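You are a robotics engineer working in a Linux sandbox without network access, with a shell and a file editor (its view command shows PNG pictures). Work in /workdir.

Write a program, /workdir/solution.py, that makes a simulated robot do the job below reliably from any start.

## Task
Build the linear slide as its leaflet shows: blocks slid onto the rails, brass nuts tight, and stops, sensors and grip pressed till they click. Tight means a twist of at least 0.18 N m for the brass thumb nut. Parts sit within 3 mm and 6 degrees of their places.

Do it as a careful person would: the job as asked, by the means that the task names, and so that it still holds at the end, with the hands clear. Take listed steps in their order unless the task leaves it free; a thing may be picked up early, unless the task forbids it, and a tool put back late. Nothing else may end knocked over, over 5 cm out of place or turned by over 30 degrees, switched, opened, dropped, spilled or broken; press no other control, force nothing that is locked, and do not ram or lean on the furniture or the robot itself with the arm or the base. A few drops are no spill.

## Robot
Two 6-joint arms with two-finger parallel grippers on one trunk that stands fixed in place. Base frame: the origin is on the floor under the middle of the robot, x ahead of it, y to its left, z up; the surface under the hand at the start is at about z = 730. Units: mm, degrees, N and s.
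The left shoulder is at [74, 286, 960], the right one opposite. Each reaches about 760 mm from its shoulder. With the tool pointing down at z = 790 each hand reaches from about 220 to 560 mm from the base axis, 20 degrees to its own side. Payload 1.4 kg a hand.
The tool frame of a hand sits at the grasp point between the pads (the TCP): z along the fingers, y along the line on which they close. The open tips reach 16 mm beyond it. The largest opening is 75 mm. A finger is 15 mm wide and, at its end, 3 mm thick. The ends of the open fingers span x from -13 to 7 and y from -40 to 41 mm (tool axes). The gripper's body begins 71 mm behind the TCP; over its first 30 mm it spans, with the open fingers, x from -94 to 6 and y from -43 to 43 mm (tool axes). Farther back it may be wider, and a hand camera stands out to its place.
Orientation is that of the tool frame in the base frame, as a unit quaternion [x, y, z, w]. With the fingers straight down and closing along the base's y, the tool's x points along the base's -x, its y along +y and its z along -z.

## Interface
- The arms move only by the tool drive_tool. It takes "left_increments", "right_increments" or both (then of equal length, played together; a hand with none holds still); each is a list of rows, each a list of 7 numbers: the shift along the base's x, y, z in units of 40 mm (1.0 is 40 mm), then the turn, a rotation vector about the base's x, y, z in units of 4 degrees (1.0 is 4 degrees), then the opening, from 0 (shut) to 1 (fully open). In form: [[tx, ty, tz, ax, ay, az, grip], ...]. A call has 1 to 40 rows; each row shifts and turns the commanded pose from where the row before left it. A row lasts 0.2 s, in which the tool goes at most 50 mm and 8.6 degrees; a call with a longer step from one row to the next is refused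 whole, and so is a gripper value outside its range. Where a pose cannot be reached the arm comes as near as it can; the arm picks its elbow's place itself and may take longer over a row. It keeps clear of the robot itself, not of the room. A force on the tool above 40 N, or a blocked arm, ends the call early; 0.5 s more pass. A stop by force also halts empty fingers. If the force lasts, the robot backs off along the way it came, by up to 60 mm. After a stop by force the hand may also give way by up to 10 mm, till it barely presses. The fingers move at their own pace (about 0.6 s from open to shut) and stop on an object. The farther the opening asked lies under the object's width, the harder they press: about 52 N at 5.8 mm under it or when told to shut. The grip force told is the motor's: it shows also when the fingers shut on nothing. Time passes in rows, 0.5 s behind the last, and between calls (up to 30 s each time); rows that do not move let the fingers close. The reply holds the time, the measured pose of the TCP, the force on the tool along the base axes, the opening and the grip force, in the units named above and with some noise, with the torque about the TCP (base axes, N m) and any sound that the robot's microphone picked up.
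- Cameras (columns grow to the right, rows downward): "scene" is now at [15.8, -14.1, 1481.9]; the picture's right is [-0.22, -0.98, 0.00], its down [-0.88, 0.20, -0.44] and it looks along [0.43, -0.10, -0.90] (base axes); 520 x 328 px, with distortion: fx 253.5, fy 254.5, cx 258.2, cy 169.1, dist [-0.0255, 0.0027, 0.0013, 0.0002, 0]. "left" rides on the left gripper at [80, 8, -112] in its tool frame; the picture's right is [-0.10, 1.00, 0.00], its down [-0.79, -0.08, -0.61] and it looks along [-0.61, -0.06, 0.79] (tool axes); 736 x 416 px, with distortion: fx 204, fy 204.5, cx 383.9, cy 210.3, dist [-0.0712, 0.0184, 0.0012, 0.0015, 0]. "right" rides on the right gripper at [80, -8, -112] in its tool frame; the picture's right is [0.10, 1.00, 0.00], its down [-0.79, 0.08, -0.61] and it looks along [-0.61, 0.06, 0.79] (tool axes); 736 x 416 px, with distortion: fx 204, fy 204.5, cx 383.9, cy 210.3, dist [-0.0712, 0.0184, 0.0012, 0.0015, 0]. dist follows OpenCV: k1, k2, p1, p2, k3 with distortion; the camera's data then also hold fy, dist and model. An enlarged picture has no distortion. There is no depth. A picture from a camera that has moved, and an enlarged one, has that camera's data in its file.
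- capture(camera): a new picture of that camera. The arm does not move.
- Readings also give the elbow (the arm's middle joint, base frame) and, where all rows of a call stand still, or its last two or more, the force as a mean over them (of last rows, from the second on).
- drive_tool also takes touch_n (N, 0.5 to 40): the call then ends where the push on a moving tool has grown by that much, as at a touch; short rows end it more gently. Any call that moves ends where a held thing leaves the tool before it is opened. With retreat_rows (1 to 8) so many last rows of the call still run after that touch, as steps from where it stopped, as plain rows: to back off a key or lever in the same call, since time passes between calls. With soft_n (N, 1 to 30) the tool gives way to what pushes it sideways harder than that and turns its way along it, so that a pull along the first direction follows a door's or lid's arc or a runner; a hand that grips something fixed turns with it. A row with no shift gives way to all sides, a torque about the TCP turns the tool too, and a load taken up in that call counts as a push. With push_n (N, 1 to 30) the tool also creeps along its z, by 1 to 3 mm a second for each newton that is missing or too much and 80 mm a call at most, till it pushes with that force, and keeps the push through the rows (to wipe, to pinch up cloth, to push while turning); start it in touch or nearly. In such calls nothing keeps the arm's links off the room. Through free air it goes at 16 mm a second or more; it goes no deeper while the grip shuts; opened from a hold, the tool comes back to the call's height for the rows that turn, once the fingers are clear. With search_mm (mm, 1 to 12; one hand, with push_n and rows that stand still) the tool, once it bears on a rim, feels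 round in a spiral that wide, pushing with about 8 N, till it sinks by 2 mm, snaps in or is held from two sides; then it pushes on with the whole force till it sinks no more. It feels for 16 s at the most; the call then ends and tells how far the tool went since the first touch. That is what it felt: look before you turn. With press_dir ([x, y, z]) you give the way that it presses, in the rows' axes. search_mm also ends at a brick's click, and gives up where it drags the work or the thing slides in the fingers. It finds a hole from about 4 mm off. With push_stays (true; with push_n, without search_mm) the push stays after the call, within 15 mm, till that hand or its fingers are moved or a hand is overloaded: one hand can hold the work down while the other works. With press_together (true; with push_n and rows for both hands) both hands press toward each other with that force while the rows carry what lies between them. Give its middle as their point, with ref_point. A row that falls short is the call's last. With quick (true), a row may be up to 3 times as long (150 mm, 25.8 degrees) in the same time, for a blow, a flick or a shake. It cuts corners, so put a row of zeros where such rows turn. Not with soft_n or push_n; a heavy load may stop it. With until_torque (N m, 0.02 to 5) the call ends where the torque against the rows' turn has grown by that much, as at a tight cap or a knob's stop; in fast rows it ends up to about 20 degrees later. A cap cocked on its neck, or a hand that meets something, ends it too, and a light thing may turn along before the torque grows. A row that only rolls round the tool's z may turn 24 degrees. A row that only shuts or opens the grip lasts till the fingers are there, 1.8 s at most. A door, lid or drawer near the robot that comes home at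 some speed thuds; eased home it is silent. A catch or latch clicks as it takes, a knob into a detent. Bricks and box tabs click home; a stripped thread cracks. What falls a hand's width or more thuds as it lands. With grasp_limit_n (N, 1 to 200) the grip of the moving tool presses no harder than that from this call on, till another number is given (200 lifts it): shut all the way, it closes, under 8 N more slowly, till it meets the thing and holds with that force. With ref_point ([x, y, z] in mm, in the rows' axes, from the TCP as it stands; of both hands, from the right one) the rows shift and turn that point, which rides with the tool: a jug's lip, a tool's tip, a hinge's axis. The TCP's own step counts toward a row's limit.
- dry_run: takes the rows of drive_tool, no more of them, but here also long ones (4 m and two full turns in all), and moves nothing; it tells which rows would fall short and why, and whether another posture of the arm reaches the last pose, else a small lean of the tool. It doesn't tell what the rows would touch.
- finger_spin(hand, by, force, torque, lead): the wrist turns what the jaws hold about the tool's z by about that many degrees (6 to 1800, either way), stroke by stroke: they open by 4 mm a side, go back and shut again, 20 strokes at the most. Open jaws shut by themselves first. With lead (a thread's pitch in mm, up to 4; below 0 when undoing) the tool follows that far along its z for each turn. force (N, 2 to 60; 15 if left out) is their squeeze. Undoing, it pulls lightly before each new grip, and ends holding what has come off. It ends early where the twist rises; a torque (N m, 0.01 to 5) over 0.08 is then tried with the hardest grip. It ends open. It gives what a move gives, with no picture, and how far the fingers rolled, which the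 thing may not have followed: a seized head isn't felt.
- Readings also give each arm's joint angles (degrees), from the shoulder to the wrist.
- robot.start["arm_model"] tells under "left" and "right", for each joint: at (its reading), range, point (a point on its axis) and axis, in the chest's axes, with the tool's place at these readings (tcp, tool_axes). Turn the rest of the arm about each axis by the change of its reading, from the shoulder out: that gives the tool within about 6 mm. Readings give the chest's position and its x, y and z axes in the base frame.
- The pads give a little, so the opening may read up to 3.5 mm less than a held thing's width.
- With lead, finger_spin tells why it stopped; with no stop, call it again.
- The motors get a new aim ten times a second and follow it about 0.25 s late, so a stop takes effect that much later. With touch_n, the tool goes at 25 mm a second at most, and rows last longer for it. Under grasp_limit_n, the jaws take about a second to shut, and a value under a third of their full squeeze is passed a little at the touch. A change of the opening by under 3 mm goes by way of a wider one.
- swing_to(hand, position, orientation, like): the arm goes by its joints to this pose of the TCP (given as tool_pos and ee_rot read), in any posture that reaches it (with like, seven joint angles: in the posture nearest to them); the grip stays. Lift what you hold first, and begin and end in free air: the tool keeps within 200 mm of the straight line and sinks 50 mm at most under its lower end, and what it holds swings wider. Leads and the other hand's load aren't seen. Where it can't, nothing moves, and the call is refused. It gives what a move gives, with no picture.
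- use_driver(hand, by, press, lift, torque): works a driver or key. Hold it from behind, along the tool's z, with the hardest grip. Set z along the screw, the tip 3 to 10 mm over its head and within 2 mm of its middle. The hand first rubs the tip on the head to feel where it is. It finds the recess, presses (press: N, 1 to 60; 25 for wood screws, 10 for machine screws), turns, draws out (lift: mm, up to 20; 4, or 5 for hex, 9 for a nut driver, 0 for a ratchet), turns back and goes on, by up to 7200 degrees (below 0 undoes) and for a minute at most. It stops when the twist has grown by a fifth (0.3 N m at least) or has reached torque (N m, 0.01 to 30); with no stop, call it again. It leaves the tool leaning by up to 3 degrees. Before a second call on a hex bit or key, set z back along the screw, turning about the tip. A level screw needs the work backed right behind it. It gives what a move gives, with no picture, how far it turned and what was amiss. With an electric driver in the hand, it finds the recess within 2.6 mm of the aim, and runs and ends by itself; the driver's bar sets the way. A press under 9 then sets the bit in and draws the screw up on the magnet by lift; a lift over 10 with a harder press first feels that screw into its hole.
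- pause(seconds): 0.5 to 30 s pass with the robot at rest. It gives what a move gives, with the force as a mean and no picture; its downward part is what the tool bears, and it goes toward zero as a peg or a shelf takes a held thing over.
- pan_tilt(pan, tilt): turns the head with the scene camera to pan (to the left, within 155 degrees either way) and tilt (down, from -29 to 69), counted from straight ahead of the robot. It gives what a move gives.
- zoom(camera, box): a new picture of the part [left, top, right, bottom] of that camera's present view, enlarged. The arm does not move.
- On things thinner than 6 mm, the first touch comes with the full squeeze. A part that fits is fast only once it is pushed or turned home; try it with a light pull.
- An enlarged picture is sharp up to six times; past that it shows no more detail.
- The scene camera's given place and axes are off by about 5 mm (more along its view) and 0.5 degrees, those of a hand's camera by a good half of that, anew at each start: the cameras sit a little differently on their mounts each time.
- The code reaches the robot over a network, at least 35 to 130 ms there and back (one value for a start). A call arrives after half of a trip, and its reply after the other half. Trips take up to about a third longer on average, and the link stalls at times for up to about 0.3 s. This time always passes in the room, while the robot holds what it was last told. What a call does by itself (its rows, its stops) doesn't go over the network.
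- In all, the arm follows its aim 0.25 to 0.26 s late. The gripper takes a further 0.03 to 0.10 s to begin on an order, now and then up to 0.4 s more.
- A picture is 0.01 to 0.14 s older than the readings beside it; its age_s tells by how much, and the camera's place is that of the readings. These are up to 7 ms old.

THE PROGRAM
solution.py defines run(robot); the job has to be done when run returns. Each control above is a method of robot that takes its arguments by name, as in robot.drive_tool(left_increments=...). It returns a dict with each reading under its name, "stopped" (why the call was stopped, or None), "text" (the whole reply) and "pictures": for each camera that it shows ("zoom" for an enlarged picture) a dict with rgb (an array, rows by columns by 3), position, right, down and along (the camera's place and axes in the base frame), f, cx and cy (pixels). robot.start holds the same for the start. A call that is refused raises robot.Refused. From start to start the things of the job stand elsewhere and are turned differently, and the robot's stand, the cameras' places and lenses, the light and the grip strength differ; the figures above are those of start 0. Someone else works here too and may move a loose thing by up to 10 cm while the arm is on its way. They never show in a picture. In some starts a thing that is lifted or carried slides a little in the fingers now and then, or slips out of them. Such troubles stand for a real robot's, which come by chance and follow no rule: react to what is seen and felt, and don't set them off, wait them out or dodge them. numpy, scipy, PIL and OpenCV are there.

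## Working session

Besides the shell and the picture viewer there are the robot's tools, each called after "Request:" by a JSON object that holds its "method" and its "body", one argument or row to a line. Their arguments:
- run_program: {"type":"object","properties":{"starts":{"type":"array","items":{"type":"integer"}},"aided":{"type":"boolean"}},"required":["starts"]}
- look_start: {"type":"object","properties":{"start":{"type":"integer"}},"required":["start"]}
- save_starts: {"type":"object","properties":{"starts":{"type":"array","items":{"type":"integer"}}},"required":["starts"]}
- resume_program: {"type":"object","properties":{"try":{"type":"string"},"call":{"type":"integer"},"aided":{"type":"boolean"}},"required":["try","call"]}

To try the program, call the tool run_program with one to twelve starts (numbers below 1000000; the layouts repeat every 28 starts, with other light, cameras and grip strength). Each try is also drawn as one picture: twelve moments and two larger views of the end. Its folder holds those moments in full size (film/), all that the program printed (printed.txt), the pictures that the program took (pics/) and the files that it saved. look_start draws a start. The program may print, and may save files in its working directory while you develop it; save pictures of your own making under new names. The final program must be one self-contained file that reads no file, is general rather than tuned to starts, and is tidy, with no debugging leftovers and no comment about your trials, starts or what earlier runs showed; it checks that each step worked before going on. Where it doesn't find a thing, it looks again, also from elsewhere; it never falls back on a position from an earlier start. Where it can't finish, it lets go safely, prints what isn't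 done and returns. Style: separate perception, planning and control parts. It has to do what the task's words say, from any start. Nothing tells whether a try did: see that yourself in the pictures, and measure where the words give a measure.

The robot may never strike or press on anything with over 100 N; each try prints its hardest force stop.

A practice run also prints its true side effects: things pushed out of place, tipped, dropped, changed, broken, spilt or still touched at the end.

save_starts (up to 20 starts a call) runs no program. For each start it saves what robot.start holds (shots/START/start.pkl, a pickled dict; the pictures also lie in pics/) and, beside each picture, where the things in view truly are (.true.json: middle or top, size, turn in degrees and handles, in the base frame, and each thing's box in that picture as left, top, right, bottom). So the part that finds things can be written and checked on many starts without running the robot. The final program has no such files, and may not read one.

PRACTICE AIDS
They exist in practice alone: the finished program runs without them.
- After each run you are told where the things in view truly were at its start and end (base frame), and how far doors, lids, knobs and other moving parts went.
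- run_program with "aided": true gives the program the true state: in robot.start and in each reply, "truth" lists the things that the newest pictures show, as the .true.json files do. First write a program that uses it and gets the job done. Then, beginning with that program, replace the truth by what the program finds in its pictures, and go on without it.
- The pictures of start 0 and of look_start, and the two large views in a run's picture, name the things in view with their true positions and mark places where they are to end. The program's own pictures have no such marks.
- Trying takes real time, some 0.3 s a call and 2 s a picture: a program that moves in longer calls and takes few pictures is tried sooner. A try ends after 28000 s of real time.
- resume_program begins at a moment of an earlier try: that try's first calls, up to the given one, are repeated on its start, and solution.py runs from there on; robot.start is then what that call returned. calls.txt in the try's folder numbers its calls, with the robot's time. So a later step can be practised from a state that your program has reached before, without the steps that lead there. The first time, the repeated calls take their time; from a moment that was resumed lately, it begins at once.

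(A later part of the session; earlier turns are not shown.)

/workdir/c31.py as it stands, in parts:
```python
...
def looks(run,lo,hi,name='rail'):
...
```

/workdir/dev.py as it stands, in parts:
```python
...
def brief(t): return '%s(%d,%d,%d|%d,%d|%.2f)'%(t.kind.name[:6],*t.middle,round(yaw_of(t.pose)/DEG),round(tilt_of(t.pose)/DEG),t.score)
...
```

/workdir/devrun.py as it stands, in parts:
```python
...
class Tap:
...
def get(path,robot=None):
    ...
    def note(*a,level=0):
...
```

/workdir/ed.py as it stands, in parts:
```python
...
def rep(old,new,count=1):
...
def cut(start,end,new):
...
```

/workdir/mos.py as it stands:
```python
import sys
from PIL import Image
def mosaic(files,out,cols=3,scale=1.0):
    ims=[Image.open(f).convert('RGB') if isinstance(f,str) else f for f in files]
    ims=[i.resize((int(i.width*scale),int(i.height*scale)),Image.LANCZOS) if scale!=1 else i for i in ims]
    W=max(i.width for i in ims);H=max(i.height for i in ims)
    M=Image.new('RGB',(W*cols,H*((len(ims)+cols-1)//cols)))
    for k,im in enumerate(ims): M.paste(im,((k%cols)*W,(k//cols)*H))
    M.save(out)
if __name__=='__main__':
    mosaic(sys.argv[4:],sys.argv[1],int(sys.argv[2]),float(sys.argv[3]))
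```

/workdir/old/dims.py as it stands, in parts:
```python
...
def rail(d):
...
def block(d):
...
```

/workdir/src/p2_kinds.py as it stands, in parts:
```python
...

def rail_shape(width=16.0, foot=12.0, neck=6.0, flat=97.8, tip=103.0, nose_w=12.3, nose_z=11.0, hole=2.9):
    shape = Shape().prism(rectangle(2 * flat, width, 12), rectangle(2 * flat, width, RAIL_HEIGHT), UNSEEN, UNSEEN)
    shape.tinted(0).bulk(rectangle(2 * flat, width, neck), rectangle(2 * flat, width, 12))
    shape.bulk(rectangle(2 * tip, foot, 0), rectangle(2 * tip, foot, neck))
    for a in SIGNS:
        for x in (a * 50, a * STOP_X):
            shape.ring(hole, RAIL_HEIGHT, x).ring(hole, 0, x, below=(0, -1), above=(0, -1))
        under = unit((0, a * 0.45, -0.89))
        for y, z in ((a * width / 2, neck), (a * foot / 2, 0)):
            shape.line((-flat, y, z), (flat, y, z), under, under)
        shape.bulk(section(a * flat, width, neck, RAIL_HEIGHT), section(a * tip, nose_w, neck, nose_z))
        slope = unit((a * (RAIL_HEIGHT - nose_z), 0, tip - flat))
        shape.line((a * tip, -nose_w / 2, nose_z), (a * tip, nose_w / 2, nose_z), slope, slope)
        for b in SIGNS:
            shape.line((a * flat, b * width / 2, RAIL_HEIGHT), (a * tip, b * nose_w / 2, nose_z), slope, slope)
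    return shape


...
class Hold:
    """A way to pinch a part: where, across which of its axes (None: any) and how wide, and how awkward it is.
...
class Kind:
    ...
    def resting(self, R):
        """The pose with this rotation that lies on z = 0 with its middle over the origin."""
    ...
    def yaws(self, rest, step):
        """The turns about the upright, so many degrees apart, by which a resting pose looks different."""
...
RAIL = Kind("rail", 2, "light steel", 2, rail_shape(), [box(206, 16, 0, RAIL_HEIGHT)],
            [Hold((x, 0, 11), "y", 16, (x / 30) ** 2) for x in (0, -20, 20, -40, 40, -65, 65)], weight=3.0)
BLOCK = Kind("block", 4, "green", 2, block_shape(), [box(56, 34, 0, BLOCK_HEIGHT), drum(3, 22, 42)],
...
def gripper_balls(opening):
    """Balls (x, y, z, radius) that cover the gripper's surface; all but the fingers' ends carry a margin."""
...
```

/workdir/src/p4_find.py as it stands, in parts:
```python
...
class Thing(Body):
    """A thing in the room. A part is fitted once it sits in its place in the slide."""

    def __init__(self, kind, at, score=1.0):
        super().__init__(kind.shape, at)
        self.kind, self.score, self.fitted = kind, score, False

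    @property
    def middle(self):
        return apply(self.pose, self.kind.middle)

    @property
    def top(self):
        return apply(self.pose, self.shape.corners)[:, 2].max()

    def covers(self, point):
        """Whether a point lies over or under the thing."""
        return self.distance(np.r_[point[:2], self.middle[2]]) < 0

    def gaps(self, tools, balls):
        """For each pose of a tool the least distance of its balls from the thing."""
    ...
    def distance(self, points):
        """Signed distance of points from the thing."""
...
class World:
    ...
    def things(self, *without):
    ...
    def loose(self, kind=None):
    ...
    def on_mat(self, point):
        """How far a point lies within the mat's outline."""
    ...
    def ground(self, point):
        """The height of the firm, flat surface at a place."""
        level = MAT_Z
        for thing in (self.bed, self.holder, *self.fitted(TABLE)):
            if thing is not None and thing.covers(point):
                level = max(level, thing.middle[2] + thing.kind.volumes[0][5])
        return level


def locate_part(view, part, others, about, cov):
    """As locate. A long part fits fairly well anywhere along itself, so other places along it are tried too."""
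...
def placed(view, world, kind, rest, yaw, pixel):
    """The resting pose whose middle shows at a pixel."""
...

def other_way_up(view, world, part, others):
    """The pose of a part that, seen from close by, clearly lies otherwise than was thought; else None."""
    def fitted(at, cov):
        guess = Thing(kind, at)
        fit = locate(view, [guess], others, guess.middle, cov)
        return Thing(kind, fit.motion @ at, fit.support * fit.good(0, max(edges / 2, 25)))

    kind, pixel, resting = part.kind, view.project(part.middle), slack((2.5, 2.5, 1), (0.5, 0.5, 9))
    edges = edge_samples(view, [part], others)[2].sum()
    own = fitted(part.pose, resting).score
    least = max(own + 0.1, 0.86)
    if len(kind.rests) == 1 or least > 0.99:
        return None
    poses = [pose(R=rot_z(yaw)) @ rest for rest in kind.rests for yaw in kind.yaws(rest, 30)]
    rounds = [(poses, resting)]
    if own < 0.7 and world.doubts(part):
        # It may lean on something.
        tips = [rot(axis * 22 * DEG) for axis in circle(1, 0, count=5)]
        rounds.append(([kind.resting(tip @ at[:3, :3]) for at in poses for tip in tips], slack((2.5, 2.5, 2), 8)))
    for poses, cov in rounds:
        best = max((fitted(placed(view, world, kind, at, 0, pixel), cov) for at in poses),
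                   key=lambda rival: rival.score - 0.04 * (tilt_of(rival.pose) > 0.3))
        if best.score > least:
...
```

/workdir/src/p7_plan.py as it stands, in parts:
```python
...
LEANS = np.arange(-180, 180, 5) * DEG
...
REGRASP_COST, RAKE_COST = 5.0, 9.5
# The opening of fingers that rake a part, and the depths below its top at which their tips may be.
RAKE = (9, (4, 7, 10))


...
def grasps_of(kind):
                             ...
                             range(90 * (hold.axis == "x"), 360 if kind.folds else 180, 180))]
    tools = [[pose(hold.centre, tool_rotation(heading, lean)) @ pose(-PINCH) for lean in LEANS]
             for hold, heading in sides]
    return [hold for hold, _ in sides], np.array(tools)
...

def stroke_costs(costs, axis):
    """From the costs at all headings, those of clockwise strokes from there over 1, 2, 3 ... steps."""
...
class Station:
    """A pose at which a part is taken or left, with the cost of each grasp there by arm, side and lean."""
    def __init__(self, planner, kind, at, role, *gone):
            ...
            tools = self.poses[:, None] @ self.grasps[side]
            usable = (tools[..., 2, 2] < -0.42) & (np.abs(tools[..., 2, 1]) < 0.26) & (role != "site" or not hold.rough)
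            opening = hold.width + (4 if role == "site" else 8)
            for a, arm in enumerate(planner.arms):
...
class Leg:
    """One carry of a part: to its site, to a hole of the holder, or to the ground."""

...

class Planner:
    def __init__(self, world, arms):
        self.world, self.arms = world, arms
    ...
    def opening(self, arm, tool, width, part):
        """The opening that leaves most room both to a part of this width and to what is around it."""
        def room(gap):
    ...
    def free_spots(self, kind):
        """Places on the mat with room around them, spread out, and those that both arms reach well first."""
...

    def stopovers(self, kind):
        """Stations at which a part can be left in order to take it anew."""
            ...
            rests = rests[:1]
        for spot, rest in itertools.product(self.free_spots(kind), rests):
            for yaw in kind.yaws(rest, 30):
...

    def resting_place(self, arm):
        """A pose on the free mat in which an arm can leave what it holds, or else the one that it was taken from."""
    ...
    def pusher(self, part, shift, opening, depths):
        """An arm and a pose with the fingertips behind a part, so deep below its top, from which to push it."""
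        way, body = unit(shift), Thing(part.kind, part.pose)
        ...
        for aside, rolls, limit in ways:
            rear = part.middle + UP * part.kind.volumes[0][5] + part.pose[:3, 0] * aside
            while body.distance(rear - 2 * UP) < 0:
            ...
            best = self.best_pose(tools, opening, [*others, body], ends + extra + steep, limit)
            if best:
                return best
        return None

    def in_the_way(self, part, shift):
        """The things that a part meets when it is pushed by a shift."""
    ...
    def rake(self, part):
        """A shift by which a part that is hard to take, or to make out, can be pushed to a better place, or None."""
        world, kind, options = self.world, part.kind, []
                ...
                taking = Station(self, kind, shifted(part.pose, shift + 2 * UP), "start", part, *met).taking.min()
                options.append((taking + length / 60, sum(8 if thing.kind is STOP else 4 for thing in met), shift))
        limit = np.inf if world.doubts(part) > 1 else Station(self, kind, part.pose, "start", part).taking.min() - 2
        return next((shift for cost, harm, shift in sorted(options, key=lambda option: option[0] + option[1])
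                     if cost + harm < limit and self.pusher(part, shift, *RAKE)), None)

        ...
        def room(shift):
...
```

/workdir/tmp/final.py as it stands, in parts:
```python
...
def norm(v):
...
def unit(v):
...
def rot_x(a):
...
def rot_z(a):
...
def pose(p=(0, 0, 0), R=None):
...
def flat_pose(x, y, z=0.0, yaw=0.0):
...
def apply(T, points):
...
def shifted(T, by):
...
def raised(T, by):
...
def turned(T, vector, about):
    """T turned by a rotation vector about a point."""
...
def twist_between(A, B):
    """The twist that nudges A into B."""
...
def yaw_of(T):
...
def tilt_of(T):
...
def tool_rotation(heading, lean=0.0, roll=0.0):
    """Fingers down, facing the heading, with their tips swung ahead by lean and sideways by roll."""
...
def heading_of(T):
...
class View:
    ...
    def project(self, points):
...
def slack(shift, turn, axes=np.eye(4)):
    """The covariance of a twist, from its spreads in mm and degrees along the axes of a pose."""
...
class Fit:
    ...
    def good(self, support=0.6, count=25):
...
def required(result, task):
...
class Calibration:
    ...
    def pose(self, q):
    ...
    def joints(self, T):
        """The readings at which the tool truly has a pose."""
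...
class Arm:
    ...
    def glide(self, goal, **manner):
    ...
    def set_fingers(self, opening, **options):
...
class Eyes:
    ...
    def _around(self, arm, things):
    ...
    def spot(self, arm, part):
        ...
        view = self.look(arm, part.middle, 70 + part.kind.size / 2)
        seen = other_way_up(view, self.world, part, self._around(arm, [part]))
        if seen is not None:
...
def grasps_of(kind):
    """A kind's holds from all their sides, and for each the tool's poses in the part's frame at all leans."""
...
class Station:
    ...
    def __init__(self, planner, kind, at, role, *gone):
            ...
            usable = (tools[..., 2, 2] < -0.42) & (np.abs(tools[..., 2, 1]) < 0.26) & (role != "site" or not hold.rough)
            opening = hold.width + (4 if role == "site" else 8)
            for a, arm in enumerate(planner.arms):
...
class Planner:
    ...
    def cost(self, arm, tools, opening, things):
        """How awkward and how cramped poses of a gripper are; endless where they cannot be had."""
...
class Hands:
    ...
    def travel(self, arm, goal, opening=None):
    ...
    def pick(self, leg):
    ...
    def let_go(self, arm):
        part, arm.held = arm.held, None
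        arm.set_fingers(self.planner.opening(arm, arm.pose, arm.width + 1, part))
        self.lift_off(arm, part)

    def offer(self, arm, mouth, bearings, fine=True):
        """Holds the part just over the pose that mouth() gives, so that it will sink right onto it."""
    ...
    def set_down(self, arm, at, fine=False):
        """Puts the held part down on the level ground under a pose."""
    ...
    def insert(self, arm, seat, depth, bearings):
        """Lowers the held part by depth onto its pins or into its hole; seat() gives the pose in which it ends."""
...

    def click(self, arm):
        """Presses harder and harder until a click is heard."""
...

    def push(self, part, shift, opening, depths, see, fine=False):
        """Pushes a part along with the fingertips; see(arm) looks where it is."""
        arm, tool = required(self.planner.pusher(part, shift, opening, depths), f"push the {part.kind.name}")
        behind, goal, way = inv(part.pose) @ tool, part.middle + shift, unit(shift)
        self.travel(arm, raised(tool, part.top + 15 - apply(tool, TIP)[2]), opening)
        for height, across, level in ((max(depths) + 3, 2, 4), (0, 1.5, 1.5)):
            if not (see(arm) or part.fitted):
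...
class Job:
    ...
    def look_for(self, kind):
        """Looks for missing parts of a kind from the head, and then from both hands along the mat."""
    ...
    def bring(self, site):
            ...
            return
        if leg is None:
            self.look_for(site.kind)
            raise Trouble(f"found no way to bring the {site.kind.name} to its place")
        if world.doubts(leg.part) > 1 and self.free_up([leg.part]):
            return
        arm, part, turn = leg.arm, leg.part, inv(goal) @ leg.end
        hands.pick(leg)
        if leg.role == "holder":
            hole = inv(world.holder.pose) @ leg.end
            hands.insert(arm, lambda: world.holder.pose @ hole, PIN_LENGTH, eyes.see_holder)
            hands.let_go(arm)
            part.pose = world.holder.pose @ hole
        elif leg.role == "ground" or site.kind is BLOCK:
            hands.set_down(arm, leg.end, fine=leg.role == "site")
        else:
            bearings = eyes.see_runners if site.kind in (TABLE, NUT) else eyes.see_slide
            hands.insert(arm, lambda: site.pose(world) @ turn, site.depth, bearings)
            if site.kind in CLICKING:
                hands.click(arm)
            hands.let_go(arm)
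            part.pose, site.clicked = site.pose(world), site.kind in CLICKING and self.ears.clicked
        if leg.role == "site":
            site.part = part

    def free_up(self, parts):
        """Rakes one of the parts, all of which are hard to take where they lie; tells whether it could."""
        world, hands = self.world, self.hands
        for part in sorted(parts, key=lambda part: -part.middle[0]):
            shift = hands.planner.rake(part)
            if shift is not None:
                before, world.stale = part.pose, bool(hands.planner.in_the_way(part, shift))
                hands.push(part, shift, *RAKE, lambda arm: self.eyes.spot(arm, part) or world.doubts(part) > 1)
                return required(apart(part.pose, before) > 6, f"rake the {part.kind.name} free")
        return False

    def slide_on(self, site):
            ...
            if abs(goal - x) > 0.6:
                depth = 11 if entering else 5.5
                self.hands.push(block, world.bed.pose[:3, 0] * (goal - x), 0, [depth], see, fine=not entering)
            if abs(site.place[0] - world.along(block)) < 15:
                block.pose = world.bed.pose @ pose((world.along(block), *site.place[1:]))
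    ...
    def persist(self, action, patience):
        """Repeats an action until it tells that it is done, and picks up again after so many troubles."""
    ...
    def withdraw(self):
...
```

View /workdir/tmp/m.png

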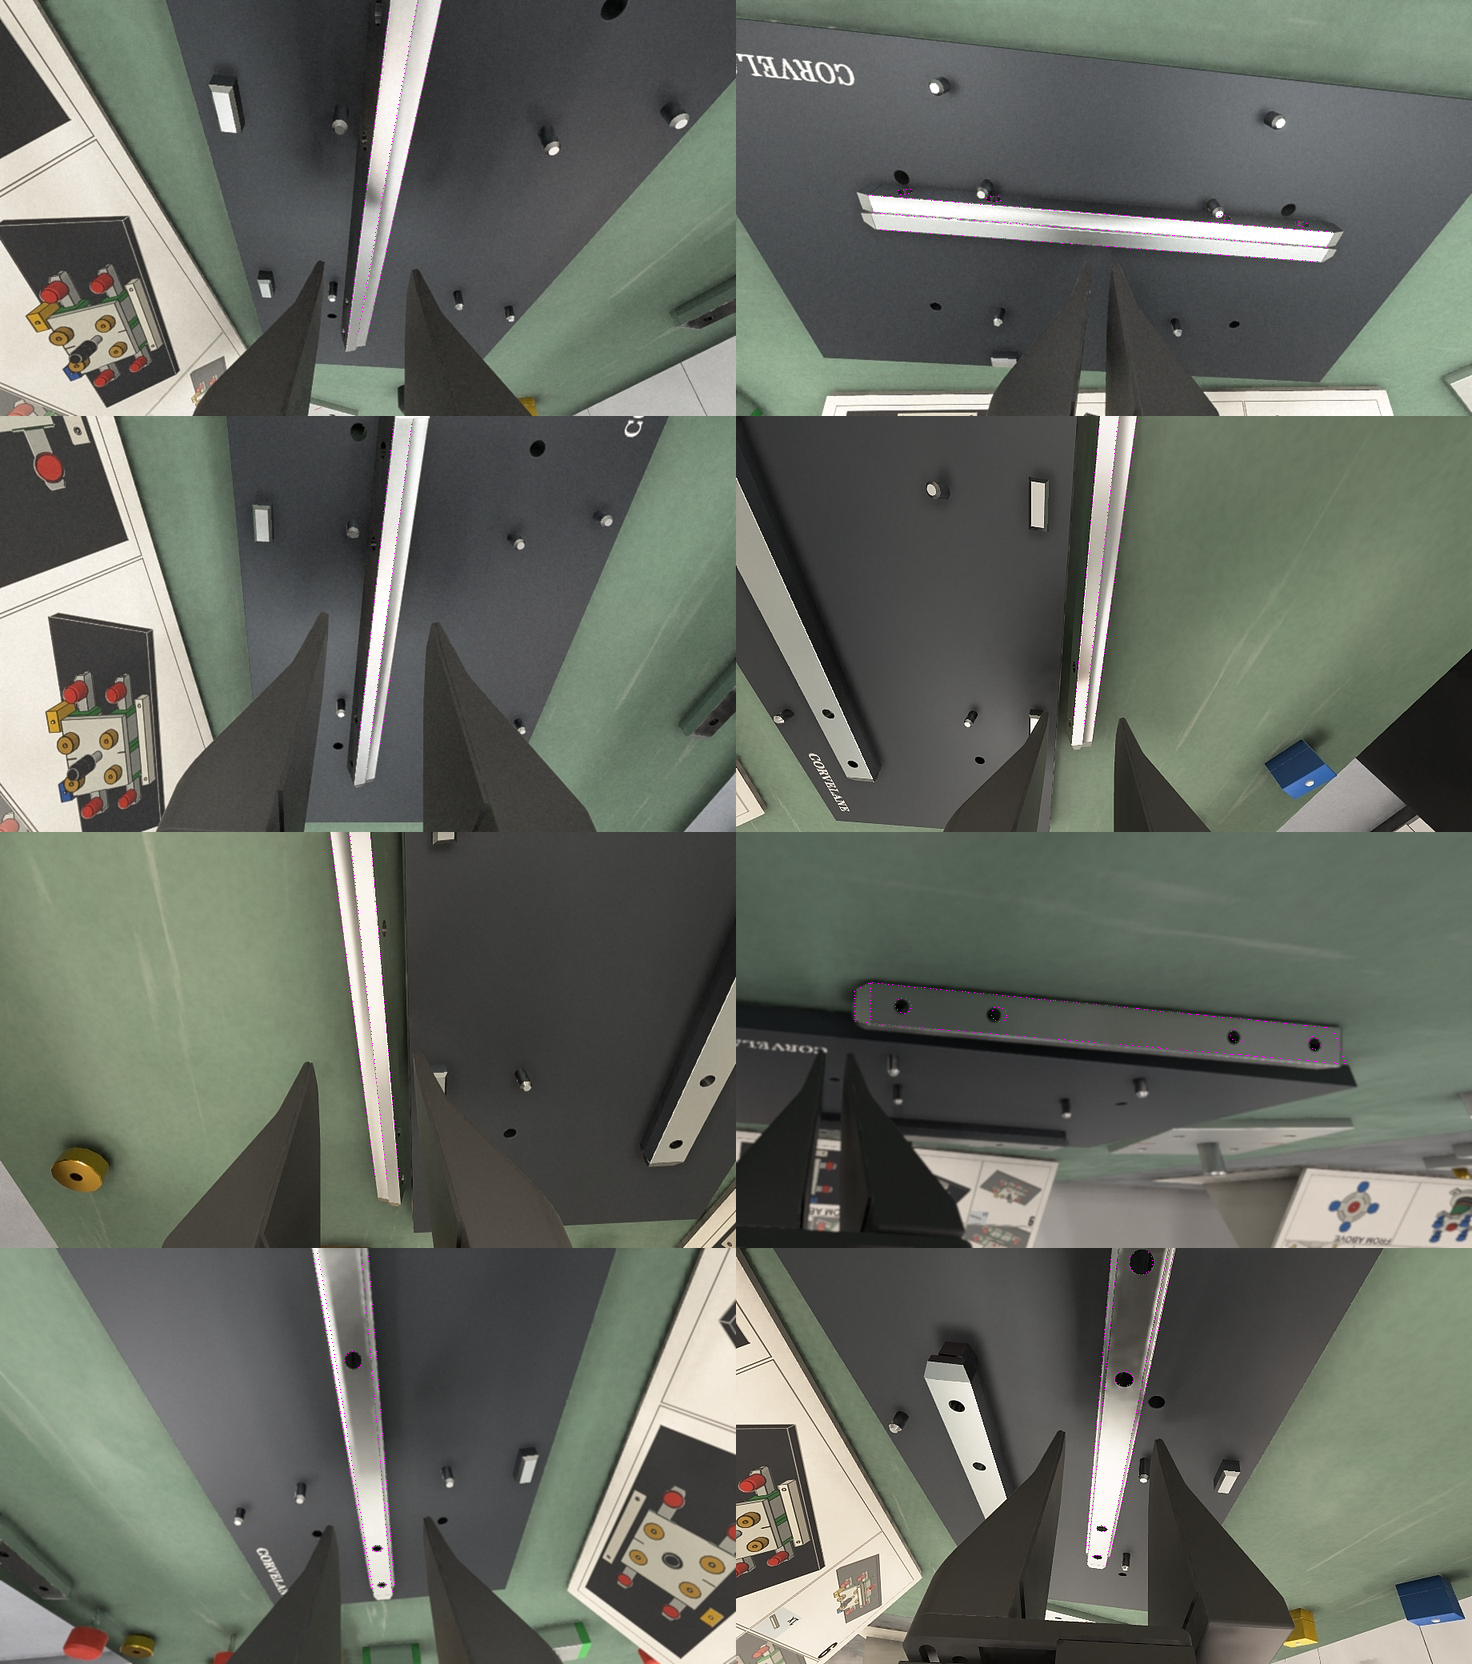

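```bash
cd /workdir && cat > tmp/e.py <<'E'
from ed import *
rep("foot=12.0, neck=6.0,","foot=12.0, neck=6.7,")
rep('''            [Hold((x, 0, 11), "y", 16, (x / 30) ** 2) for x in (0, -20, 20, -40, 40, -65, 65)], weight=3.0)''',
'''            [Hold((x, y, z), axis, width, (x / 30) ** 2) for x in (0, -20, 20, -40, 40, -65, 65)
             for y, z, axis, width in ((0, 11, "y", 16), (5.5, 7, "z", 14), (0, 0, "y", 12))],
            [ON_SIDE, ON_HEAD], weight=3.0)''')
rep('''    tools = [[pose(hold.centre, tool_rotation(heading, lean)) @ pose(-PINCH) for lean in LEANS]
             for hold, heading in sides]''',
'''    tools = [[pose(hold.centre, tool_rotation(heading, lean, 90 * DEG * (hold.axis == "z"))) @ pose(-PINCH)
              for lean in LEANS] for hold, heading in sides]''')
rep('''            usable = (tools[..., 2, 2] < -0.42) & (np.abs(tools[..., 2, 1]) < 0.26) & (role != "site" or not hold.rough)
''','''            steep, rolled = -tools[..., 2, 2], np.abs(tools[..., 2, 1])
            usable = (steep > 0.35) & (rolled > 0.7) if role == "edge" else (steep > 0.42) & (rolled < 0.3)
            usable &= role != "site" or not hold.rough
''')
rep('''    """One carry of a part: to its site, to a hole of the holder, or to the ground."""''',
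'''    """One carry of a part: to its site, to a hole of the holder, to the ground, or onto one of its edges."""''')
cut('''        for spot, rest in itertools.product(self.free_spots(kind), rests):''','''    def resting_place(''','''        return stations + [Station(self, kind, at, "ground") for at in self.free_poses(kind, rests)]

    def rightings(self, rail):
        """Stations from which a rail that has rolled over falls a quarter turn back, with the costs of getting away."""
        ends = {}
        for at in self.free_poses(RAIL, [raised(RAIL.resting(rot_x(tilt * DEG)), 4) for tilt in (26, 116)], rail):
            if abs(tilt_of(rail.pose) - tilt_of(at) - 64 * DEG) < 45 * DEG:
                away = Station(self, RAIL, shifted(at, drawing_out(np.cross(at[:3, 0], UP))), "edge", rail)
                ends[Station(self, RAIL, at, "edge", rail)] = away.leaving + REGRASP_COST
        return ends

    def next_leg(self, parts, site=None):
        """The first carry of the cheapest way to bring one of the parts to a pose, or else aside; or None."""
        kind = parts[0].kind
        starts = [(part, Station(self, kind, part.pose, "start", part)) for part in parts]
        if site is None:
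            ends = dict.fromkeys(self.stopovers(kind), 0.0)
        else:
            ends = {Station(self, kind, site, "site", parts[0] if len(parts) == 1 else None): 0.0}
        for part in parts:
            if kind is RAIL and tilt_of(part.pose) > 50 * DEG:
                ends.update(self.rightings(part))

        def cheapest():
            legs = (Leg(self, part, start, end, onward) for part, start in starts for end, onward in ends.items())
            return min((leg for leg in legs if np.isfinite(leg.cost)), key=lambda leg: leg.cost, default=None)

        direct = cheapest()
        if site is None or (direct is not None and direct.cost < REGRASP_COST + 2):
            return direct
        stopovers = self.stopovers(kind)
        for _ in range(3):
            onward = np.min([end.leaving + cost for end, cost in ends.items()], 0)
            ends.update({station: (station.taking + onward).min() + REGRASP_COST for station in stopovers})
        return cheapest()

''')
rep('''    def stopovers(self, kind):''','''    def free_poses(self, kind, rests, *gone):
        """The resting poses at the free spots, in all turns for which there is room."""
        for spot, rest in itertools.product(self.free_spots(kind), rests):
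            for yaw in kind.yaws(rest, 30):
                at = flat_pose(spot[0], spot[1], MAT_Z, yaw) @ rest
                if all(thing.gaps(at[None], kind.balls)[0] > 10 for thing in self.world.things(*gone)):
                    yield at

    def stopovers(self, kind):''')
rep('''def stroke_costs(''','''def drawing_out(ahead):
    """The shift that draws fingers, which point ahead, from under a rail: so flat that the rail slides off them."""
    return 13 * UP - 55 * unit(ahead * (1, 1, 0))


def stroke_costs(''')
rep('''        arm.set_fingers(self.planner.opening(arm, arm.pose, arm.width + 1, part))
''','''        arm.set_fingers(self.planner.opening(arm, arm.pose, arm.width + 1, part))
        if abs(arm.pose[2, 1]) > 0.6:
            arm.glide(shifted(arm.pose, drawing_out(arm.pose[:3, 2])), pace=6.0, free=False)
''')
rep('''def other_way_up(view, world, part, others):''','''def rolled_over(view, world, rail, others):
    """The pose of a rail that, seen from close by, clearly lies on another face than was thought; else None."""
    def fitted(at):
        fit = locate_part(view, Thing(RAIL, at), others, rail.middle, slack((4, 4, 5), (2, 2, 4)))
        return fit.count * (fit.support - 0.7), fit, fit.motion @ at

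    least, own, _ = fitted(rail.pose)
    if own.support > 0.97:
        return None
    level = -math.atan2(rail.pose[2, 1], rail.pose[2, 2])
    evidence, fit, at = max((fitted(turned(rail.pose, rail.pose[:3, 0] * (level + roll * DEG), rail.middle))
                             for roll in (0, 74, -74, 90, -90, 180)), key=lambda rival: rival[0])
    if evidence < least + 10 or not fit.good(0.86, 100) or norm(twist_between(rail.pose, at)[3:]) < 12 * DEG:
        return None
    if abs(at[2, 0]) > 0.05:
        return at
    return placed(view, world, RAIL, RAIL.resting(at[:3, :3]), 0, view.project(apply(at, RAIL.middle)))


def other_way_up(view, world, part, others):''')
rep('''        seen = other_way_up(view, self.world, part, self._around(arm, [part]))''',
'''        seen = (rolled_over if part.kind is RAIL else other_way_up)(view, self.world, part, self._around(arm, [part]))''')
# job
cut('''        arm, part, turn = leg.arm, leg.part, inv(goal) @ leg.end''','''    def free_up(''','''        arm, part, turn = leg.arm, leg.part, inv(goal) @ leg.end
        note("LEG", brief(part), arm.hand, leg.role, "cost %.1f" % leg.cost, "hold", leg.hold.centre, leg.hold.axis, "head %.0f %.0f lean %.0f %.0f" % (*[heading_of(T @ leg.grasp) / DEG for T in (leg.start, leg.end)], *[-math.asin((T @ leg.grasp)[2, 0]) / DEG for T in (leg.start, leg.end)]), leg.end[:3, 3])  # dev
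        hands.pick(leg)
        if leg.role != "site":
            hands.stop_over(leg)
            return
        if site.kind is BLOCK:
            hands.set_down(arm, leg.end, fine=True)
        else:
            bearings = eyes.see_runners if site.kind in (TABLE, NUT) else eyes.see_slide
            hands.insert(arm, lambda: site.pose(world) @ turn, site.depth, bearings)
            if site.kind in CLICKING:
                hands.click(arm)
            hands.let_go(arm)
            part.pose, site.clicked = site.pose(world), site.kind in CLICKING and self.ears.clicked
        site.part = part

    def make_room(self, place, *but):
        """Puts aside the loose part that is closest to a place; tells whether there was one that it could move."""
        near = [part for part in self.world.loose() if part not in but and part.distance(place) < 50]
        for part in sorted(near, key=lambda part: part.distance(place)):
            leg = self.hands.planner.next_leg([part])
            note("LEG aside", brief(part), leg and (leg.arm.hand, leg.role, leg.cost, leg.end[:3, 3]))  # dev
            if leg is not None:
                self.hands.pick(leg)
                self.hands.stop_over(leg)
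                return True
        return self.free_up(near)

''')
rep('''        if leg is None:
            self.look_for(site.kind)
''','''        if leg is None:
            if self.make_room(goal[:3, 3]):
                return
            self.look_for(site.kind)
''')
rep('''    def click(self, arm):''','''    def stop_over(self, leg):
        """Leaves the held part where a leg ends that does not lead to its site."""
        if leg.role != "holder":
            self.set_down(leg.arm, leg.end)
            return
        holder = self.world.holder
        hole = inv(holder.pose) @ leg.end
        self.insert(leg.arm, lambda: holder.pose @ hole, PIN_LENGTH, self.eyes.see_holder)
        self.let_go(leg.arm)
        leg.part.pose = holder.pose @ hole

    def click(self, arm):''')
# pushes as plans
rep('''class Planner:
''','''class Push:
    """A push of a part by a shift: the arm, and its pose and opening with the fingertips behind the part."""

    def __init__(self, part, shift, opening, arm, tool):
        self.part, self.shift, self.opening, self.arm, self.tool = part, shift, opening, arm, tool


class Planner:
''')
rep('''        """An arm and a pose with the fingertips behind a part, so deep below its top, from which to push it."""''',
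'''        """The best push with the fingertips at one of the depths below the part's top, or None."""''')
rep('''            if best:
                return best
''','''            if best:
                return Push(part, shift, opening, *best)
''')
rep('''        """A shift by which a part that is hard to take, or to make out, can be pushed to a better place, or None."""''',
'''        """A push that brings a part that is hard to take, or to make out, to a better place, or None."""''')
rep('''        return next((shift for cost, harm, shift in sorted(options, key=lambda option: option[0] + option[1])
                     if cost + harm < limit and self.pusher(part, shift, *RAKE)), None)''',
'''        shifts = (shift for cost, shift in sorted(options, key=lambda option: option[0]) if cost < limit)
        return next(filter(None, (self.pusher(part, shift, 9, (4, 7, 10)) for shift in shifts)), None)''')
rep('''options.append((taking + length / 60, sum(8 if thing.kind is STOP else 4 for thing in met), shift))''',
'''options.append((taking + length / 60 + sum(8 if thing.kind is STOP else 4 for thing in met), shift))''')
rep('''# The opening of fingers that rake a part, and the depths below its top at which their tips may be.
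RAKE = (9, (4, 7, 10))
''','')
rep('''    def push(self, part, shift, opening, depths, see, fine=False):
        """Pushes a part along with the fingertips; see(arm) looks where it is."""
        arm, tool = required(self.planner.pusher(part, shift, opening, depths), f"push the {part.kind.name}")
        behind, goal, way = inv(part.pose) @ tool, part.middle + shift, unit(shift)
        self.travel(arm, raised(tool, part.top + 15 - apply(tool, TIP)[2]), opening)
        for height, across, level in ((max(depths) + 3, 2, 4), (0, 1.5, 1.5)):''',
'''    def push(self, push, see, fine=False):
        """Pushes a part along with the fingertips; see(arm) looks where it is."""
        arm, part, tip = push.arm, push.part, apply(push.tool, TIP)
        behind, goal, way = inv(part.pose) @ push.tool, part.middle + push.shift, unit(push.shift)
        self.travel(arm, raised(push.tool, part.top + 15 - tip[2]), push.opening)
        for height, across, level in ((part.shoulder + 3 - tip[2], 2, 4), (0, 1.5, 1.5)):''')
rep('''    def covers(self, point):''','''    @property
    def shoulder(self):
        """The height of the top of its main body."""
        return self.middle[2] + self.kind.volumes[0][5]

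    def covers(self, point):''')
rep('''level = max(level, thing.middle[2] + thing.kind.volumes[0][5])''','''level = max(level, thing.shoulder)''')
rep('''rear = part.middle + UP * part.kind.volumes[0][5] + part.pose[:3, 0] * aside''','''rear = np.r_[part.middle[:2], part.shoulder] + part.pose[:3, 0] * aside''')
rep('''            shift = hands.planner.rake(part)
            note("RAKE", brief(part), shift)  # dev
            if shift is not None:
                before, world.stale = part.pose, bool(hands.planner.in_the_way(part, shift))
                hands.push(part, shift, *RAKE, lambda''','''            push = hands.planner.rake(part)
            note("RAKE", brief(part), push and push.shift)  # dev
            if push is not None:
                before, world.stale = part.pose, bool(hands.planner.in_the_way(part, push.shift))
                hands.push(push, lambda''')
rep('''                depth = 11 if entering else 5.5
                self.hands.push(block, world.bed.pose[:3, 0] * (goal - x), 0, [depth], see, fine=not entering)
''','''                shift = world.bed.pose[:3, 0] * (goal - x)
                push = self.hands.planner.pusher(block, shift, 0, [11 if entering else 5.5])
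                if push is None:
                    required(self.make_room(block.middle - 50 * unit(shift), block), "push the block")
                    continue
                self.hands.push(push, see, fine=not entering)
''')
E
./P tmp/e.py; grep -n "RAKE\b" src/*.py *.py | head; sed -n '/def pusher/,/def in_the_way/p' src/p7_plan.py | head -20
```

```text
src/p9_job.py:174:            note("RAKE", brief(part), push and push.shift)  # dev
c4.py:27:                    txt+='RAKE'+brief(p)+str(r)
c4.py:29:                        a,T=P.pusher(p,r,*RAKE);txt+='<%s z%s y%s g%.0f>'%(a.hand[0],T[:3,2],T[:3,1],a.trunk_gaps(T[None],9)[0]);p.pose=shifted(p.pose,r); continue
    def pusher(self, part, shift, opening, depths):
        """The best push with the fingertips at one of the depths below the part's top, or None."""
        way, body = unit(shift), Thing(part.kind, part.pose)
        body.fitted = True
        along, others = math.atan2(way[1], way[0]), self.world.things(part)
        yielding = set(self.in_the_way(part, shift)) & set(self.world.loose())
        staying = [thing for thing in others if thing not in yielding]
        spots = [(back, depth) for back in (6, 9, 13, 18, 24) for depth in depths]
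        ways = [(0, (0,), 6), (0, ROLLS, np.inf)]
        if part.kind in (RAIL, BAR):
            ways += [(math.copysign(share * part.kind.size, part.pose[0, 0]), ROLLS, np.inf) for share in (0.25, 0.42)]
        for aside, rolls, limit in ways:
            rear = np.r_[part.middle[:2], part.shoulder] + part.pose[:3, 0] * aside
            while body.distance(rear - 2 * UP) < 0:
                rear = rear - way / 2
            tips = np.array([pose(rear - way * back - UP * depth) for back, depth in spots])
            turns = np.array(list(itertools.product(HEADINGS, LEANS[29:49:2], rolls)))
            grasps = np.array([pose(R=tool_rotation(along + heading, lean, roll)) for heading, lean, roll in turns])
            tools = (tips[:, None] @ grasps @ pose(-TIP)).reshape(-1, 4, 4)
            askew = (np.abs(np.sin(turns[:, 0])) + np.abs(turns[:, 2])) * opening / 8 + 4 * np.abs(turns[:, 2])
```

```bash
cd /workdir && cat > tmp/e.py <<'E'
from ed import *
rep("(part.shoulder + 3 - tip[2], 2, 4)","(part.shoulder + 5 - tip[2], 2, 4)")
E
./P tmp/e.py; cat > tmp/a.py <<'E'
from c31 import *
import dev; dev.note=lambda *a,**k:None
for run in sys.argv[1:]:
    job=devrun.get(sorted(glob.glob('runs/%s/v/state*.pkl'%run))[0]); out=[]; last=-9
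    for n,view,part,others in looks(run,0,430):
        if n>last+6:
            R=rot_z(yaw_of(part.pose)); part.pose=placed(view,job.world,RAIL,RAIL.resting(R),0,view.project(part.middle))
            t=time.time(); r=rolled_over(view,job.world,part,others); own=locate_part(view,part,others,part.middle,slack((4,4,5),(2,2,4)))
            out.append('%d:%.2f%s'%(n,own.support,'' if r is None else '>%d(%+.0f)'%(tilt_of(r)/DEG,r[0,2])))
        last=n
    print(run,*out)
E
./P tmp/a.py 039_start51 039_start47 039_start54 $(cd runs; ls -d 038_* 037_* 031_*)
cat > tmp/b.py <<'E'
from dev import *
import devrun,dev
for run in ('039_start51','039_start47','039_start54','039_start49'):
  for roll in (90,-90,180,74):
    job=devrun.get(sorted(glob.glob('runs/%s/v/state*.pkl'%run))[0]); w=job.world
    for t in w.things():
        if t.kind is RAIL: t.shape=RAIL.shape
    r=max(w.loose(RAIL),key=lambda r:r.middle[0]); r.pose=flat_pose(*r.middle[:2],MAT_Z,yaw_of(r.pose))@RAIL.resting(rot_x(roll*DEG))
    t=time.time(); leg=job.hands.planner.next_leg([r],job.sites[0].pose(w))
    if leg is None: print(run,roll,None); continue
    T=leg.end@leg.grasp
    print(run,roll,'%.1fs'%(time.time()-t),leg.role,leg.arm.hand,'%.1f %.1f'%(leg.cost,leg.taking),leg.hold.centre,leg.end[:3,3],'tilt %.0f'%(tilt_of(leg.end)/DEG),T[:3,2],T[:3,0],leg.arm.calibration.joints(T)/DEG)
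E
./P tmp/b.py
```

```text
039_start51 30:1.00 43:0.93>179(-0) 94:0.82>89(+1) 117:0.76>90(+1) 137:0.79>74(+1) 166:0.82>90(-1) 187:0.82>73(+1) 207:0.82>75(+1) 221:0.78>71(+1) 246:0.25>90(+1) 265:0.00>87(+1) 275:0.00>90(-1)
039_start47 25:1.00 54:1.00 68:0.90 86:0.79 124:0.66>82(-1) 216:0.69>84(-1)
039_start54 30:1.00 59:0.98 95:0.86>89(+1) 120:0.73>92(-1) 138:0.81>91(-1) 171:0.77>92(-1) 189:0.82>89(+1) 204:0.77>88(+1) 224:0.76>89(+1) 326:0.91>177(+0) 406:0.99
031_start12 25:0.96 56:1.00
031_start13 31:0.99
031_start15 25:0.99 54:0.99
031_start16 25:1.00 62:0.98
031_start18 25:1.00 67:1.00
031_start20 30:1.00 56:1.00 66:1.00
031_start21 31:1.00 57:1.00
031_start22 31:0.98 55:1.00
031_start23 30:1.00 55:0.95 70:1.00
031_start24 31:1.00 61:1.00 79:0.95
031_start25 42:0.98
031_start26 30:1.00 63:1.00
037_start24 31:0.99 63:0.06 71:0.93
037_start25 28:0.97 42:0.98 72:1.00
037_start27 28:1.00 57:0.00
037_start28 26:0.98 62:0.99
037_start29 31:1.00 62:1.00 75:1.00
037_start31 27:1.00 53:1.00
037_start32 31:0.99 56:1.00
037_start33 29:0.96 61:1.00
037_start34 27:1.00 58:1.00
037_start35 29:1.00 66:1.00
037_start37 29:1.00 58:0.95
037_start38 25:0.99 55:0.97
038_start24 31:0.98 60:1.00
038_start27 28:1.00 54:0.99 71:0.99
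038_start33 29:0.95 59:1.00
038_start35 29:1.00 60:1.00
038_start39 27:1.00 52:1.00
038_start40 25:0.99 87:1.00
038_start41 31:1.00 68:0.98 82:1.00
038_start42 27:1.00 42:1.00 77:1.00
038_start43 27:0.99 61:0.98
038_start44 28:1.00 63:0.97
038_start45 23:0.97 48:1.00
038_start46 27:1.00 57:1.00
039_start51 90 None
039_start51 -90 None
039_start51 180 2.5s edge left 23.3 1.2 [-20.   0.   0.] [265.45 123.15 747.33] tilt 116 [-0.56 -0.72 -0.41] [-0.74  0.66 -0.15] [-14.6   61.11   6.5  -26.92 -58.22 -54.03]
039_start51 74 None
039_start47 90 None
039_start47 -90 None
039_start47 180 8.6s edge left 16.5 1.2 [0. 0. 0.] [460.   346.29 747.33] tilt 116 [ 0.42 -0.81 -0.4 ] [-0.91 -0.38 -0.19] [ 28.08  61.82  -0.68 -58.44 -66.8  -16.42]
039_start47 74 None
039_start54 90 None
039_start54 -90 None
039_start54 180 5.5s edge left 20.1 1.0 [0. 0. 0.] [283.15 205.45 747.33] tilt 116 [-0.21 -0.88 -0.42] [-0.95  0.28 -0.11] [ 11.02  56.18  20.53 -35.64 -58.56 -57.5 ]
039_start54 74 None
039_start49 90 None
039_start49 -90 None
039_start49 180 6.1s edge right 17.5 1.9 [-20.   0.   0.] [263.15 354.55 747.33] tilt 116 [-0.04  0.92 -0.4 ] [-0.97 -0.12 -0.19] [  61.32   85.08  -41.98 -108.01   27.6   -66.37]
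039_start49 74 None
```

```bash
cd /workdir && cat > tmp/c.py <<'E'
from dev import *
import devrun,dev
job=devrun.get(sorted(glob.glob('runs/039_start47/v/state*.pkl'))[0]); w=job.world; P=job.hands.planner
r=max(w.loose(RAIL),key=lambda r:r.middle[0]); r.shape=RAIL.shape; r.pose=flat_pose(*r.middle[:2],MAT_Z,yaw_of(r.pose))@RAIL.resting(rot_x(90*DEG))
s=Station(P,RAIL,r.pose,'start',r); print(s.taking.min())
holds,g=grasps_of(RAIL); i=[k for k,h in enumerate(holds) if h.axis=='z'][0]
at=raised(RAIL.resting(rot_x(26*DEG)),4); T=at@g[i]; k=T[:,2,2].argmin(); print(T[k]); b=gripper_balls(22); z=apply(T[k],b[:,:3])[:,2]-b[:,3]; print(z.min(),b[np.argsort(z)[:8]],np.sort(z)[:8])
E
./P tmp/c.py
```

```text
0.09144932129765324
[[ 1.    0.   -0.    1.  ]
 [-0.   -0.44 -0.9  14.83]
 [-0.    0.9  -0.44 20.15]
 [ 0.    0.    0.    1.  ]]
0.8274923439245825 [[  5.2  -13.7   16.     0.  ]
 [ -0.25 -13.7   16.     0.  ]
 [ -5.7  -13.7   16.     0.  ]
 [  5.2  -14.41  12.     0.  ]
 [ -2.27 -14.17  12.     0.  ]
 [ -9.75 -13.94  12.     0.  ]
 [  5.2  -15.2    7.5    0.  ]
 [ -5.7  -11.    16.     0.  ]] [0.83 0.83 0.83 1.95 2.16 2.37 3.21 3.25]
```

```bash
cd /workdir && cat > tmp/e.py <<'E'
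from ed import *
rep('''opening = hold.width + (4 if role == "site" else 8)''','''opening = hold.width + {"edge": 0, "site": 4}.get(role, 8)''')
E
./P tmp/e.py; ./P tmp/b.py; ls runs/039_start51/v/state* runs/039_start49/v/state* | tr '\n' ' '
```

```text
039_start51 90 None
039_start51 -90 None
039_start51 180 None
039_start51 74 None
039_start47 90 None
039_start47 -90 None
039_start47 180 None
039_start47 74 None
039_start54 90 None
039_start54 -90 None
039_start54 180 None
039_start54 74 None
039_start49 90 None
039_start49 -90 None
039_start49 180 None
039_start49 74 None
runs/039_start49/v/state0025.pkl runs/039_start49/v/state0084.pkl runs/039_start49/v/state0102.pkl runs/039_start49/v/state0116.pkl runs/039_start49/v/state0130.pkl runs/039_start49/v/state0160.pkl runs/039_start49/v/state0177.pkl runs/039_start49/v/state0235.pkl runs/039_start49/v/state0253.pkl runs/039_start51/v/state0025.pkl runs/039_start51/v/state0040.pkl runs/039_start51/v/state0090.pkl runs/039_start51/v/state0102.pkl runs/039_start51/v/state0114.pkl runs/039_start51/v/state0134.pkl runs/039_start51/v/state0150.pkl runs/039_start51/v/state0162.pkl runs/039_start51/v/state0183.pkl runs/039_start51/v/state0204.pkl runs/039_start51/v/state0221.pkl runs/039_start51/v/state0243.pkl runs/039_start51/v/state0262.pkl runs/039_start51/v/state0270.pkl runs/039_start51/v/state0287.pkl 
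```

```bash
cd /workdir && cat > tmp/e.py <<'E'
from ed import *
rep('''{"edge": 0, "site": 4}''','''{"edge": 3, "site": 4}''')
E
./P tmp/e.py; ./P tmp/b.py
```

```text
039_start51 90 None
039_start51 -90 None
039_start51 180 None
039_start51 74 None
039_start47 90 7.3s edge left 20.5 0.5 [-20.    5.5   7. ] [460.   336.93 736.63] tilt 26 [ 0.42  0.81 -0.4 ] [-0.91  0.38 -0.19] [-19.53  57.49  12.39 -90.22  64.82 -10.53]
039_start47 -90 7.3s edge right 21.1 1.0 [-40.    5.5   7. ] [301.53 197.34 736.63] tilt 26 [-0.13  0.9  -0.41] [-0.97 -0.2  -0.15] [  47.25   67.63   -5.06 -120.87   44.62  -51.07]
039_start47 180 None
039_start47 74 7.2s edge left 21.3 1.3 [-20.    5.5   7. ] [460.   336.93 736.63] tilt 26 [ 0.42  0.81 -0.4 ] [-0.91  0.38 -0.19] [-19.53  57.49  12.39 -90.22  64.82 -10.53]
039_start54 90 5.3s ground left 25.3 0.1 [0.  5.5 7. ] [286.06 196.5  738.  ] tilt 90 [ 0.09  0.15 -0.98] [-0.49 -0.85 -0.17] [-19.86  17.94  53.11 -72.7    7.36  76.36]
039_start54 -90 5.2s edge right 17.6 0.5 [20.   5.5  7. ] [282.66 198.47 736.63] tilt 26 [-0.49  0.77 -0.4 ] [-0.78 -0.59 -0.19] [ 49.6   69.61 -15.   -87.7   61.34 -21.1 ]
039_start54 180 None
039_start54 74 5.3s ground left 25.6 0.4 [0.  5.5 7. ] [286.06 196.5  738.  ] tilt 90 [ 0.09  0.15 -0.98] [-0.49 -0.85 -0.17] [-19.86  17.94  53.11 -72.7    7.36  76.36]
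039_start49 90 5.4s edge left 18.5 0.5 [-20.    5.5   7. ] [261.53 357.34 736.63] tilt 26 [-0.13  0.9  -0.41] [-0.97 -0.2  -0.15] [-17.74  57.09  20.98 -33.79  54.89  58.53]
039_start49 -90 5.3s edge right 18.2 1.0 [-20.    5.5   7. ] [261.53 357.34 736.63] tilt 26 [-0.04  0.92 -0.4 ] [-0.97 -0.12 -0.19] [  61.43   85.71  -42.84 -107.81   27.5   -66.43]
039_start49 180 None
039_start49 74 5.4s edge left 19.0 0.6 [0.  5.5 7. ] [261.53 357.34 736.63] tilt 26 [-0.21  0.88 -0.42] [-0.95 -0.28 -0.11] [-18.44  58.07  20.06 -29.09  50.03  62.64]
```

```bash
cd /workdir && cat > tmp/e.py <<'E'
from ed import *
rep('''{"edge": 3, "site": 4}.get(role, 8)''','''(4 if role == "site" else 8)''')
cut('''    def free_poses(''','''    def stopovers(''','')
rep('''        return stations + [Station(self, kind, at, "ground") for at in self.free_poses(kind, rests)]
''','''        for spot, rest in itertools.product(self.free_spots(kind), rests):
            for yaw in kind.yaws(rest, 30):
                at = flat_pose(spot[0], spot[1], MAT_Z, yaw) @ rest
                if all(thing.gaps(at[None], kind.balls)[0] > 10 for thing in world.things()):
                    stations.append(Station(self, kind, at, "ground"))
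        return stations
''')
cut('''    def rightings(''','''    def next_leg(''','''    def rightings(self, rail):
        """Stations from which a rail that has rolled over falls a quarter turn back, with the costs of getting away."""
        bed, others, roll = self.world.bed, self.world.things(rail), 64 * DEG
        edge = raised(RAIL.resting(rot_x(round(tilt_of(rail.pose) / (90 * DEG)) * 90 * DEG - roll)), 7)
        spots = apply(bed.pose, list(itertools.product(range(-400, 401, 50), range(-220, 221, 55), [0])))
        places = np.array([flat_pose(*spot[:2], MAT_Z + BED_TOP * bed.covers(spot), yaw_of(bed.pose) + yaw)
                           for spot in spots if self.world.on_mat(spot) > 30 for yaw in HEADINGS[::2]])
        places = places[np.min([thing.gaps(places @ edge, RAIL.balls) for thing in others], 0) > 6]
        grasps = [pose(18 * UP, tool_rotation(heading, 15 * DEG, -roll * math.cos(heading))) @ pose(-PINCH)
                  for heading in (0, math.pi)]
        costs = np.min([self.cost(arm, places @ grasp, 22, others) for arm in self.arms for grasp in grasps], 0)
        return {Station(self, RAIL, place @ edge, "edge", rail):
                Station(self, RAIL, shifted(place @ edge, drawing_out(-place[:3, 1])), "edge", rail).leaving / 4
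                for place in places[np.argsort(costs)[:20]]}

''')
E
./P tmp/e.py; ./P tmp/b.py
```

```text
039_start51 90 6.4s edge left 4.6 0.1 [0.  5.5 7. ] [ 462.93 -173.2   753.63] tilt 26 [ 0.68 -0.6  -0.43] [ 0.63  0.77 -0.08] [ -57.23   62.64    5.48 -131.29   14.02  -76.96]
039_start51 -90 6.3s edge right 4.7 0.1 [0.  5.5 7. ] [409.97 122.77 753.63] tilt 26 [ 0.53  0.73 -0.44] [-0.82  0.57 -0.04] [  42.78   55.21   28.46 -147.07   11.49  -83.61]
039_start51 180 8.6s edge left 6.4 0.9 [0. 0. 0.] [ 460.15 -171.58  764.33] tilt 116 [ 0.62 -0.66 -0.42] [ 0.69  0.72 -0.11] [ -55.58   61.34    8.6  -134.29    7.64  -77.92]
039_start51 74 6.1s edge left 5.0 0.4 [0.  5.5 7. ] [ 462.93 -173.2   753.63] tilt 26 [ 0.68 -0.6  -0.43] [ 0.63  0.77 -0.08] [ -57.23   62.64    5.48 -131.29   14.02  -76.96]
039_start47 90 6.0s edge left 4.7 0.1 [0.  5.5 7. ] [549.64  86.13 753.63] tilt 26 [ 0.89 -0.17 -0.43] [ 0.16  0.98 -0.08] [ -36.08   55.71   25.74 -144.67   21.28  -75.15]
039_start47 -90 6.0s edge right 4.6 0.1 [0.  5.5 7. ] [441.18 133.5  753.63] tilt 26 [ 0.59  0.68 -0.43] [-0.77  0.63 -0.08] [  43.05   56.28   23.12 -147.47    5.    -79.82]
039_start47 180 8.3s edge left 6.5 1.0 [0. 0. 0.] [ 549.5  -108.42  764.33] tilt 116 [ 0.66 -0.62 -0.42] [-0.72 -0.68 -0.11] [ -34.83   65.74   -1.94 -129.24   -8.9    77.87]
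039_start47 74 6.2s edge left 5.0 0.4 [0.  5.5 7. ] [549.64  86.13 753.63] tilt 26 [ 0.89 -0.17 -0.43] [ 0.16  0.98 -0.08] [ -36.08   55.71   25.74 -144.67   21.28  -75.15]
039_start54 90 6.5s edge left 4.6 0.1 [0.  5.5 7. ] [661.78 316.34 739.63] tilt 26 [ 0.9  -0.05 -0.43] [ 0.02  1.   -0.08] [  -0.9    62.29   13.47 -139.93   -3.98  -89.91]
039_start54 -90 6.4s edge right 4.6 0.1 [0.  5.5 7. ] [411.44 128.15 753.63] tilt 26 [ 0.5   0.75 -0.43] [-0.85  0.52 -0.08] [  44.15   55.76   25.35 -145.97   11.78  -76.58]
039_start54 180 8.4s edge right 6.5 1.0 [0. 0. 0.] [410.22 125.17 764.33] tilt 116 [ 0.57  0.71 -0.42] [-0.81  0.58 -0.11] [  46.14   54.86   27.77 -148.55    5.08  -77.6 ]
039_start54 74 6.5s edge left 5.0 0.5 [0.  5.5 7. ] [661.78 316.34 739.63] tilt 26 [ 0.9   0.03 -0.44] [-0.06  1.   -0.04] [  -2.88   62.81   12.05 -138.6     2.79  -89.01]
039_start49 90 6.7s edge left 4.8 0.2 [0.  5.5 7. ] [505.12  84.2  753.63] tilt 26 [ 0.88 -0.18 -0.43] [ 0.16  0.98 -0.08] [ -39.65   53.21   35.04 -148.97   24.16  -72.25]
039_start49 -90 6.6s edge right 5.0 0.2 [0.  5.5 7. ] [453.86 181.49 753.63] tilt 26 [ 0.43  0.81 -0.4 ] [-0.9   0.39 -0.19] [  40.95   63.88    3.97 -134.62   18.57  -71.1 ]
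039_start49 180 9.2s edge left 6.6 1.1 [0. 0. 0.] [504.04 -60.35 764.33] tilt 116 [ 0.65 -0.63 -0.42] [-0.72 -0.68 -0.11] [ -32.16   58.3    18.56 -140.36  -11.64   77.76]
039_start49 74 6.9s edge left 5.1 0.5 [0.  5.5 7. ] [505.12  84.2  753.63] tilt 26 [ 0.88 -0.18 -0.43] [ 0.16  0.98 -0.08] [ -39.65   53.21   35.04 -148.97   24.16  -72.25]
```

```bash
cd /workdir && cat > tmp/e.py <<'E'
from ed import *
rep("range(-400, 401, 50), range(-220, 221, 55)","range(-405, 406, 45), range(-220, 221, 55)")
E
./P tmp/e.py; mv tmp/drill tmp/drill.off; echo /workdir/runs/039_start51/v/state0040.pkl > tmp/resume.txt; cat > tmp/hook.py <<'E'
import functools
def hook(job):
    step=next(s for s in job.steps if not s.done)
    job.persist(functools.partial(job.advance,step),9+2*len(step.sites)); job.withdraw(); print('step done',step.name)
E
cmp solution.py sol_dev.py
```

```text
(no output)
```

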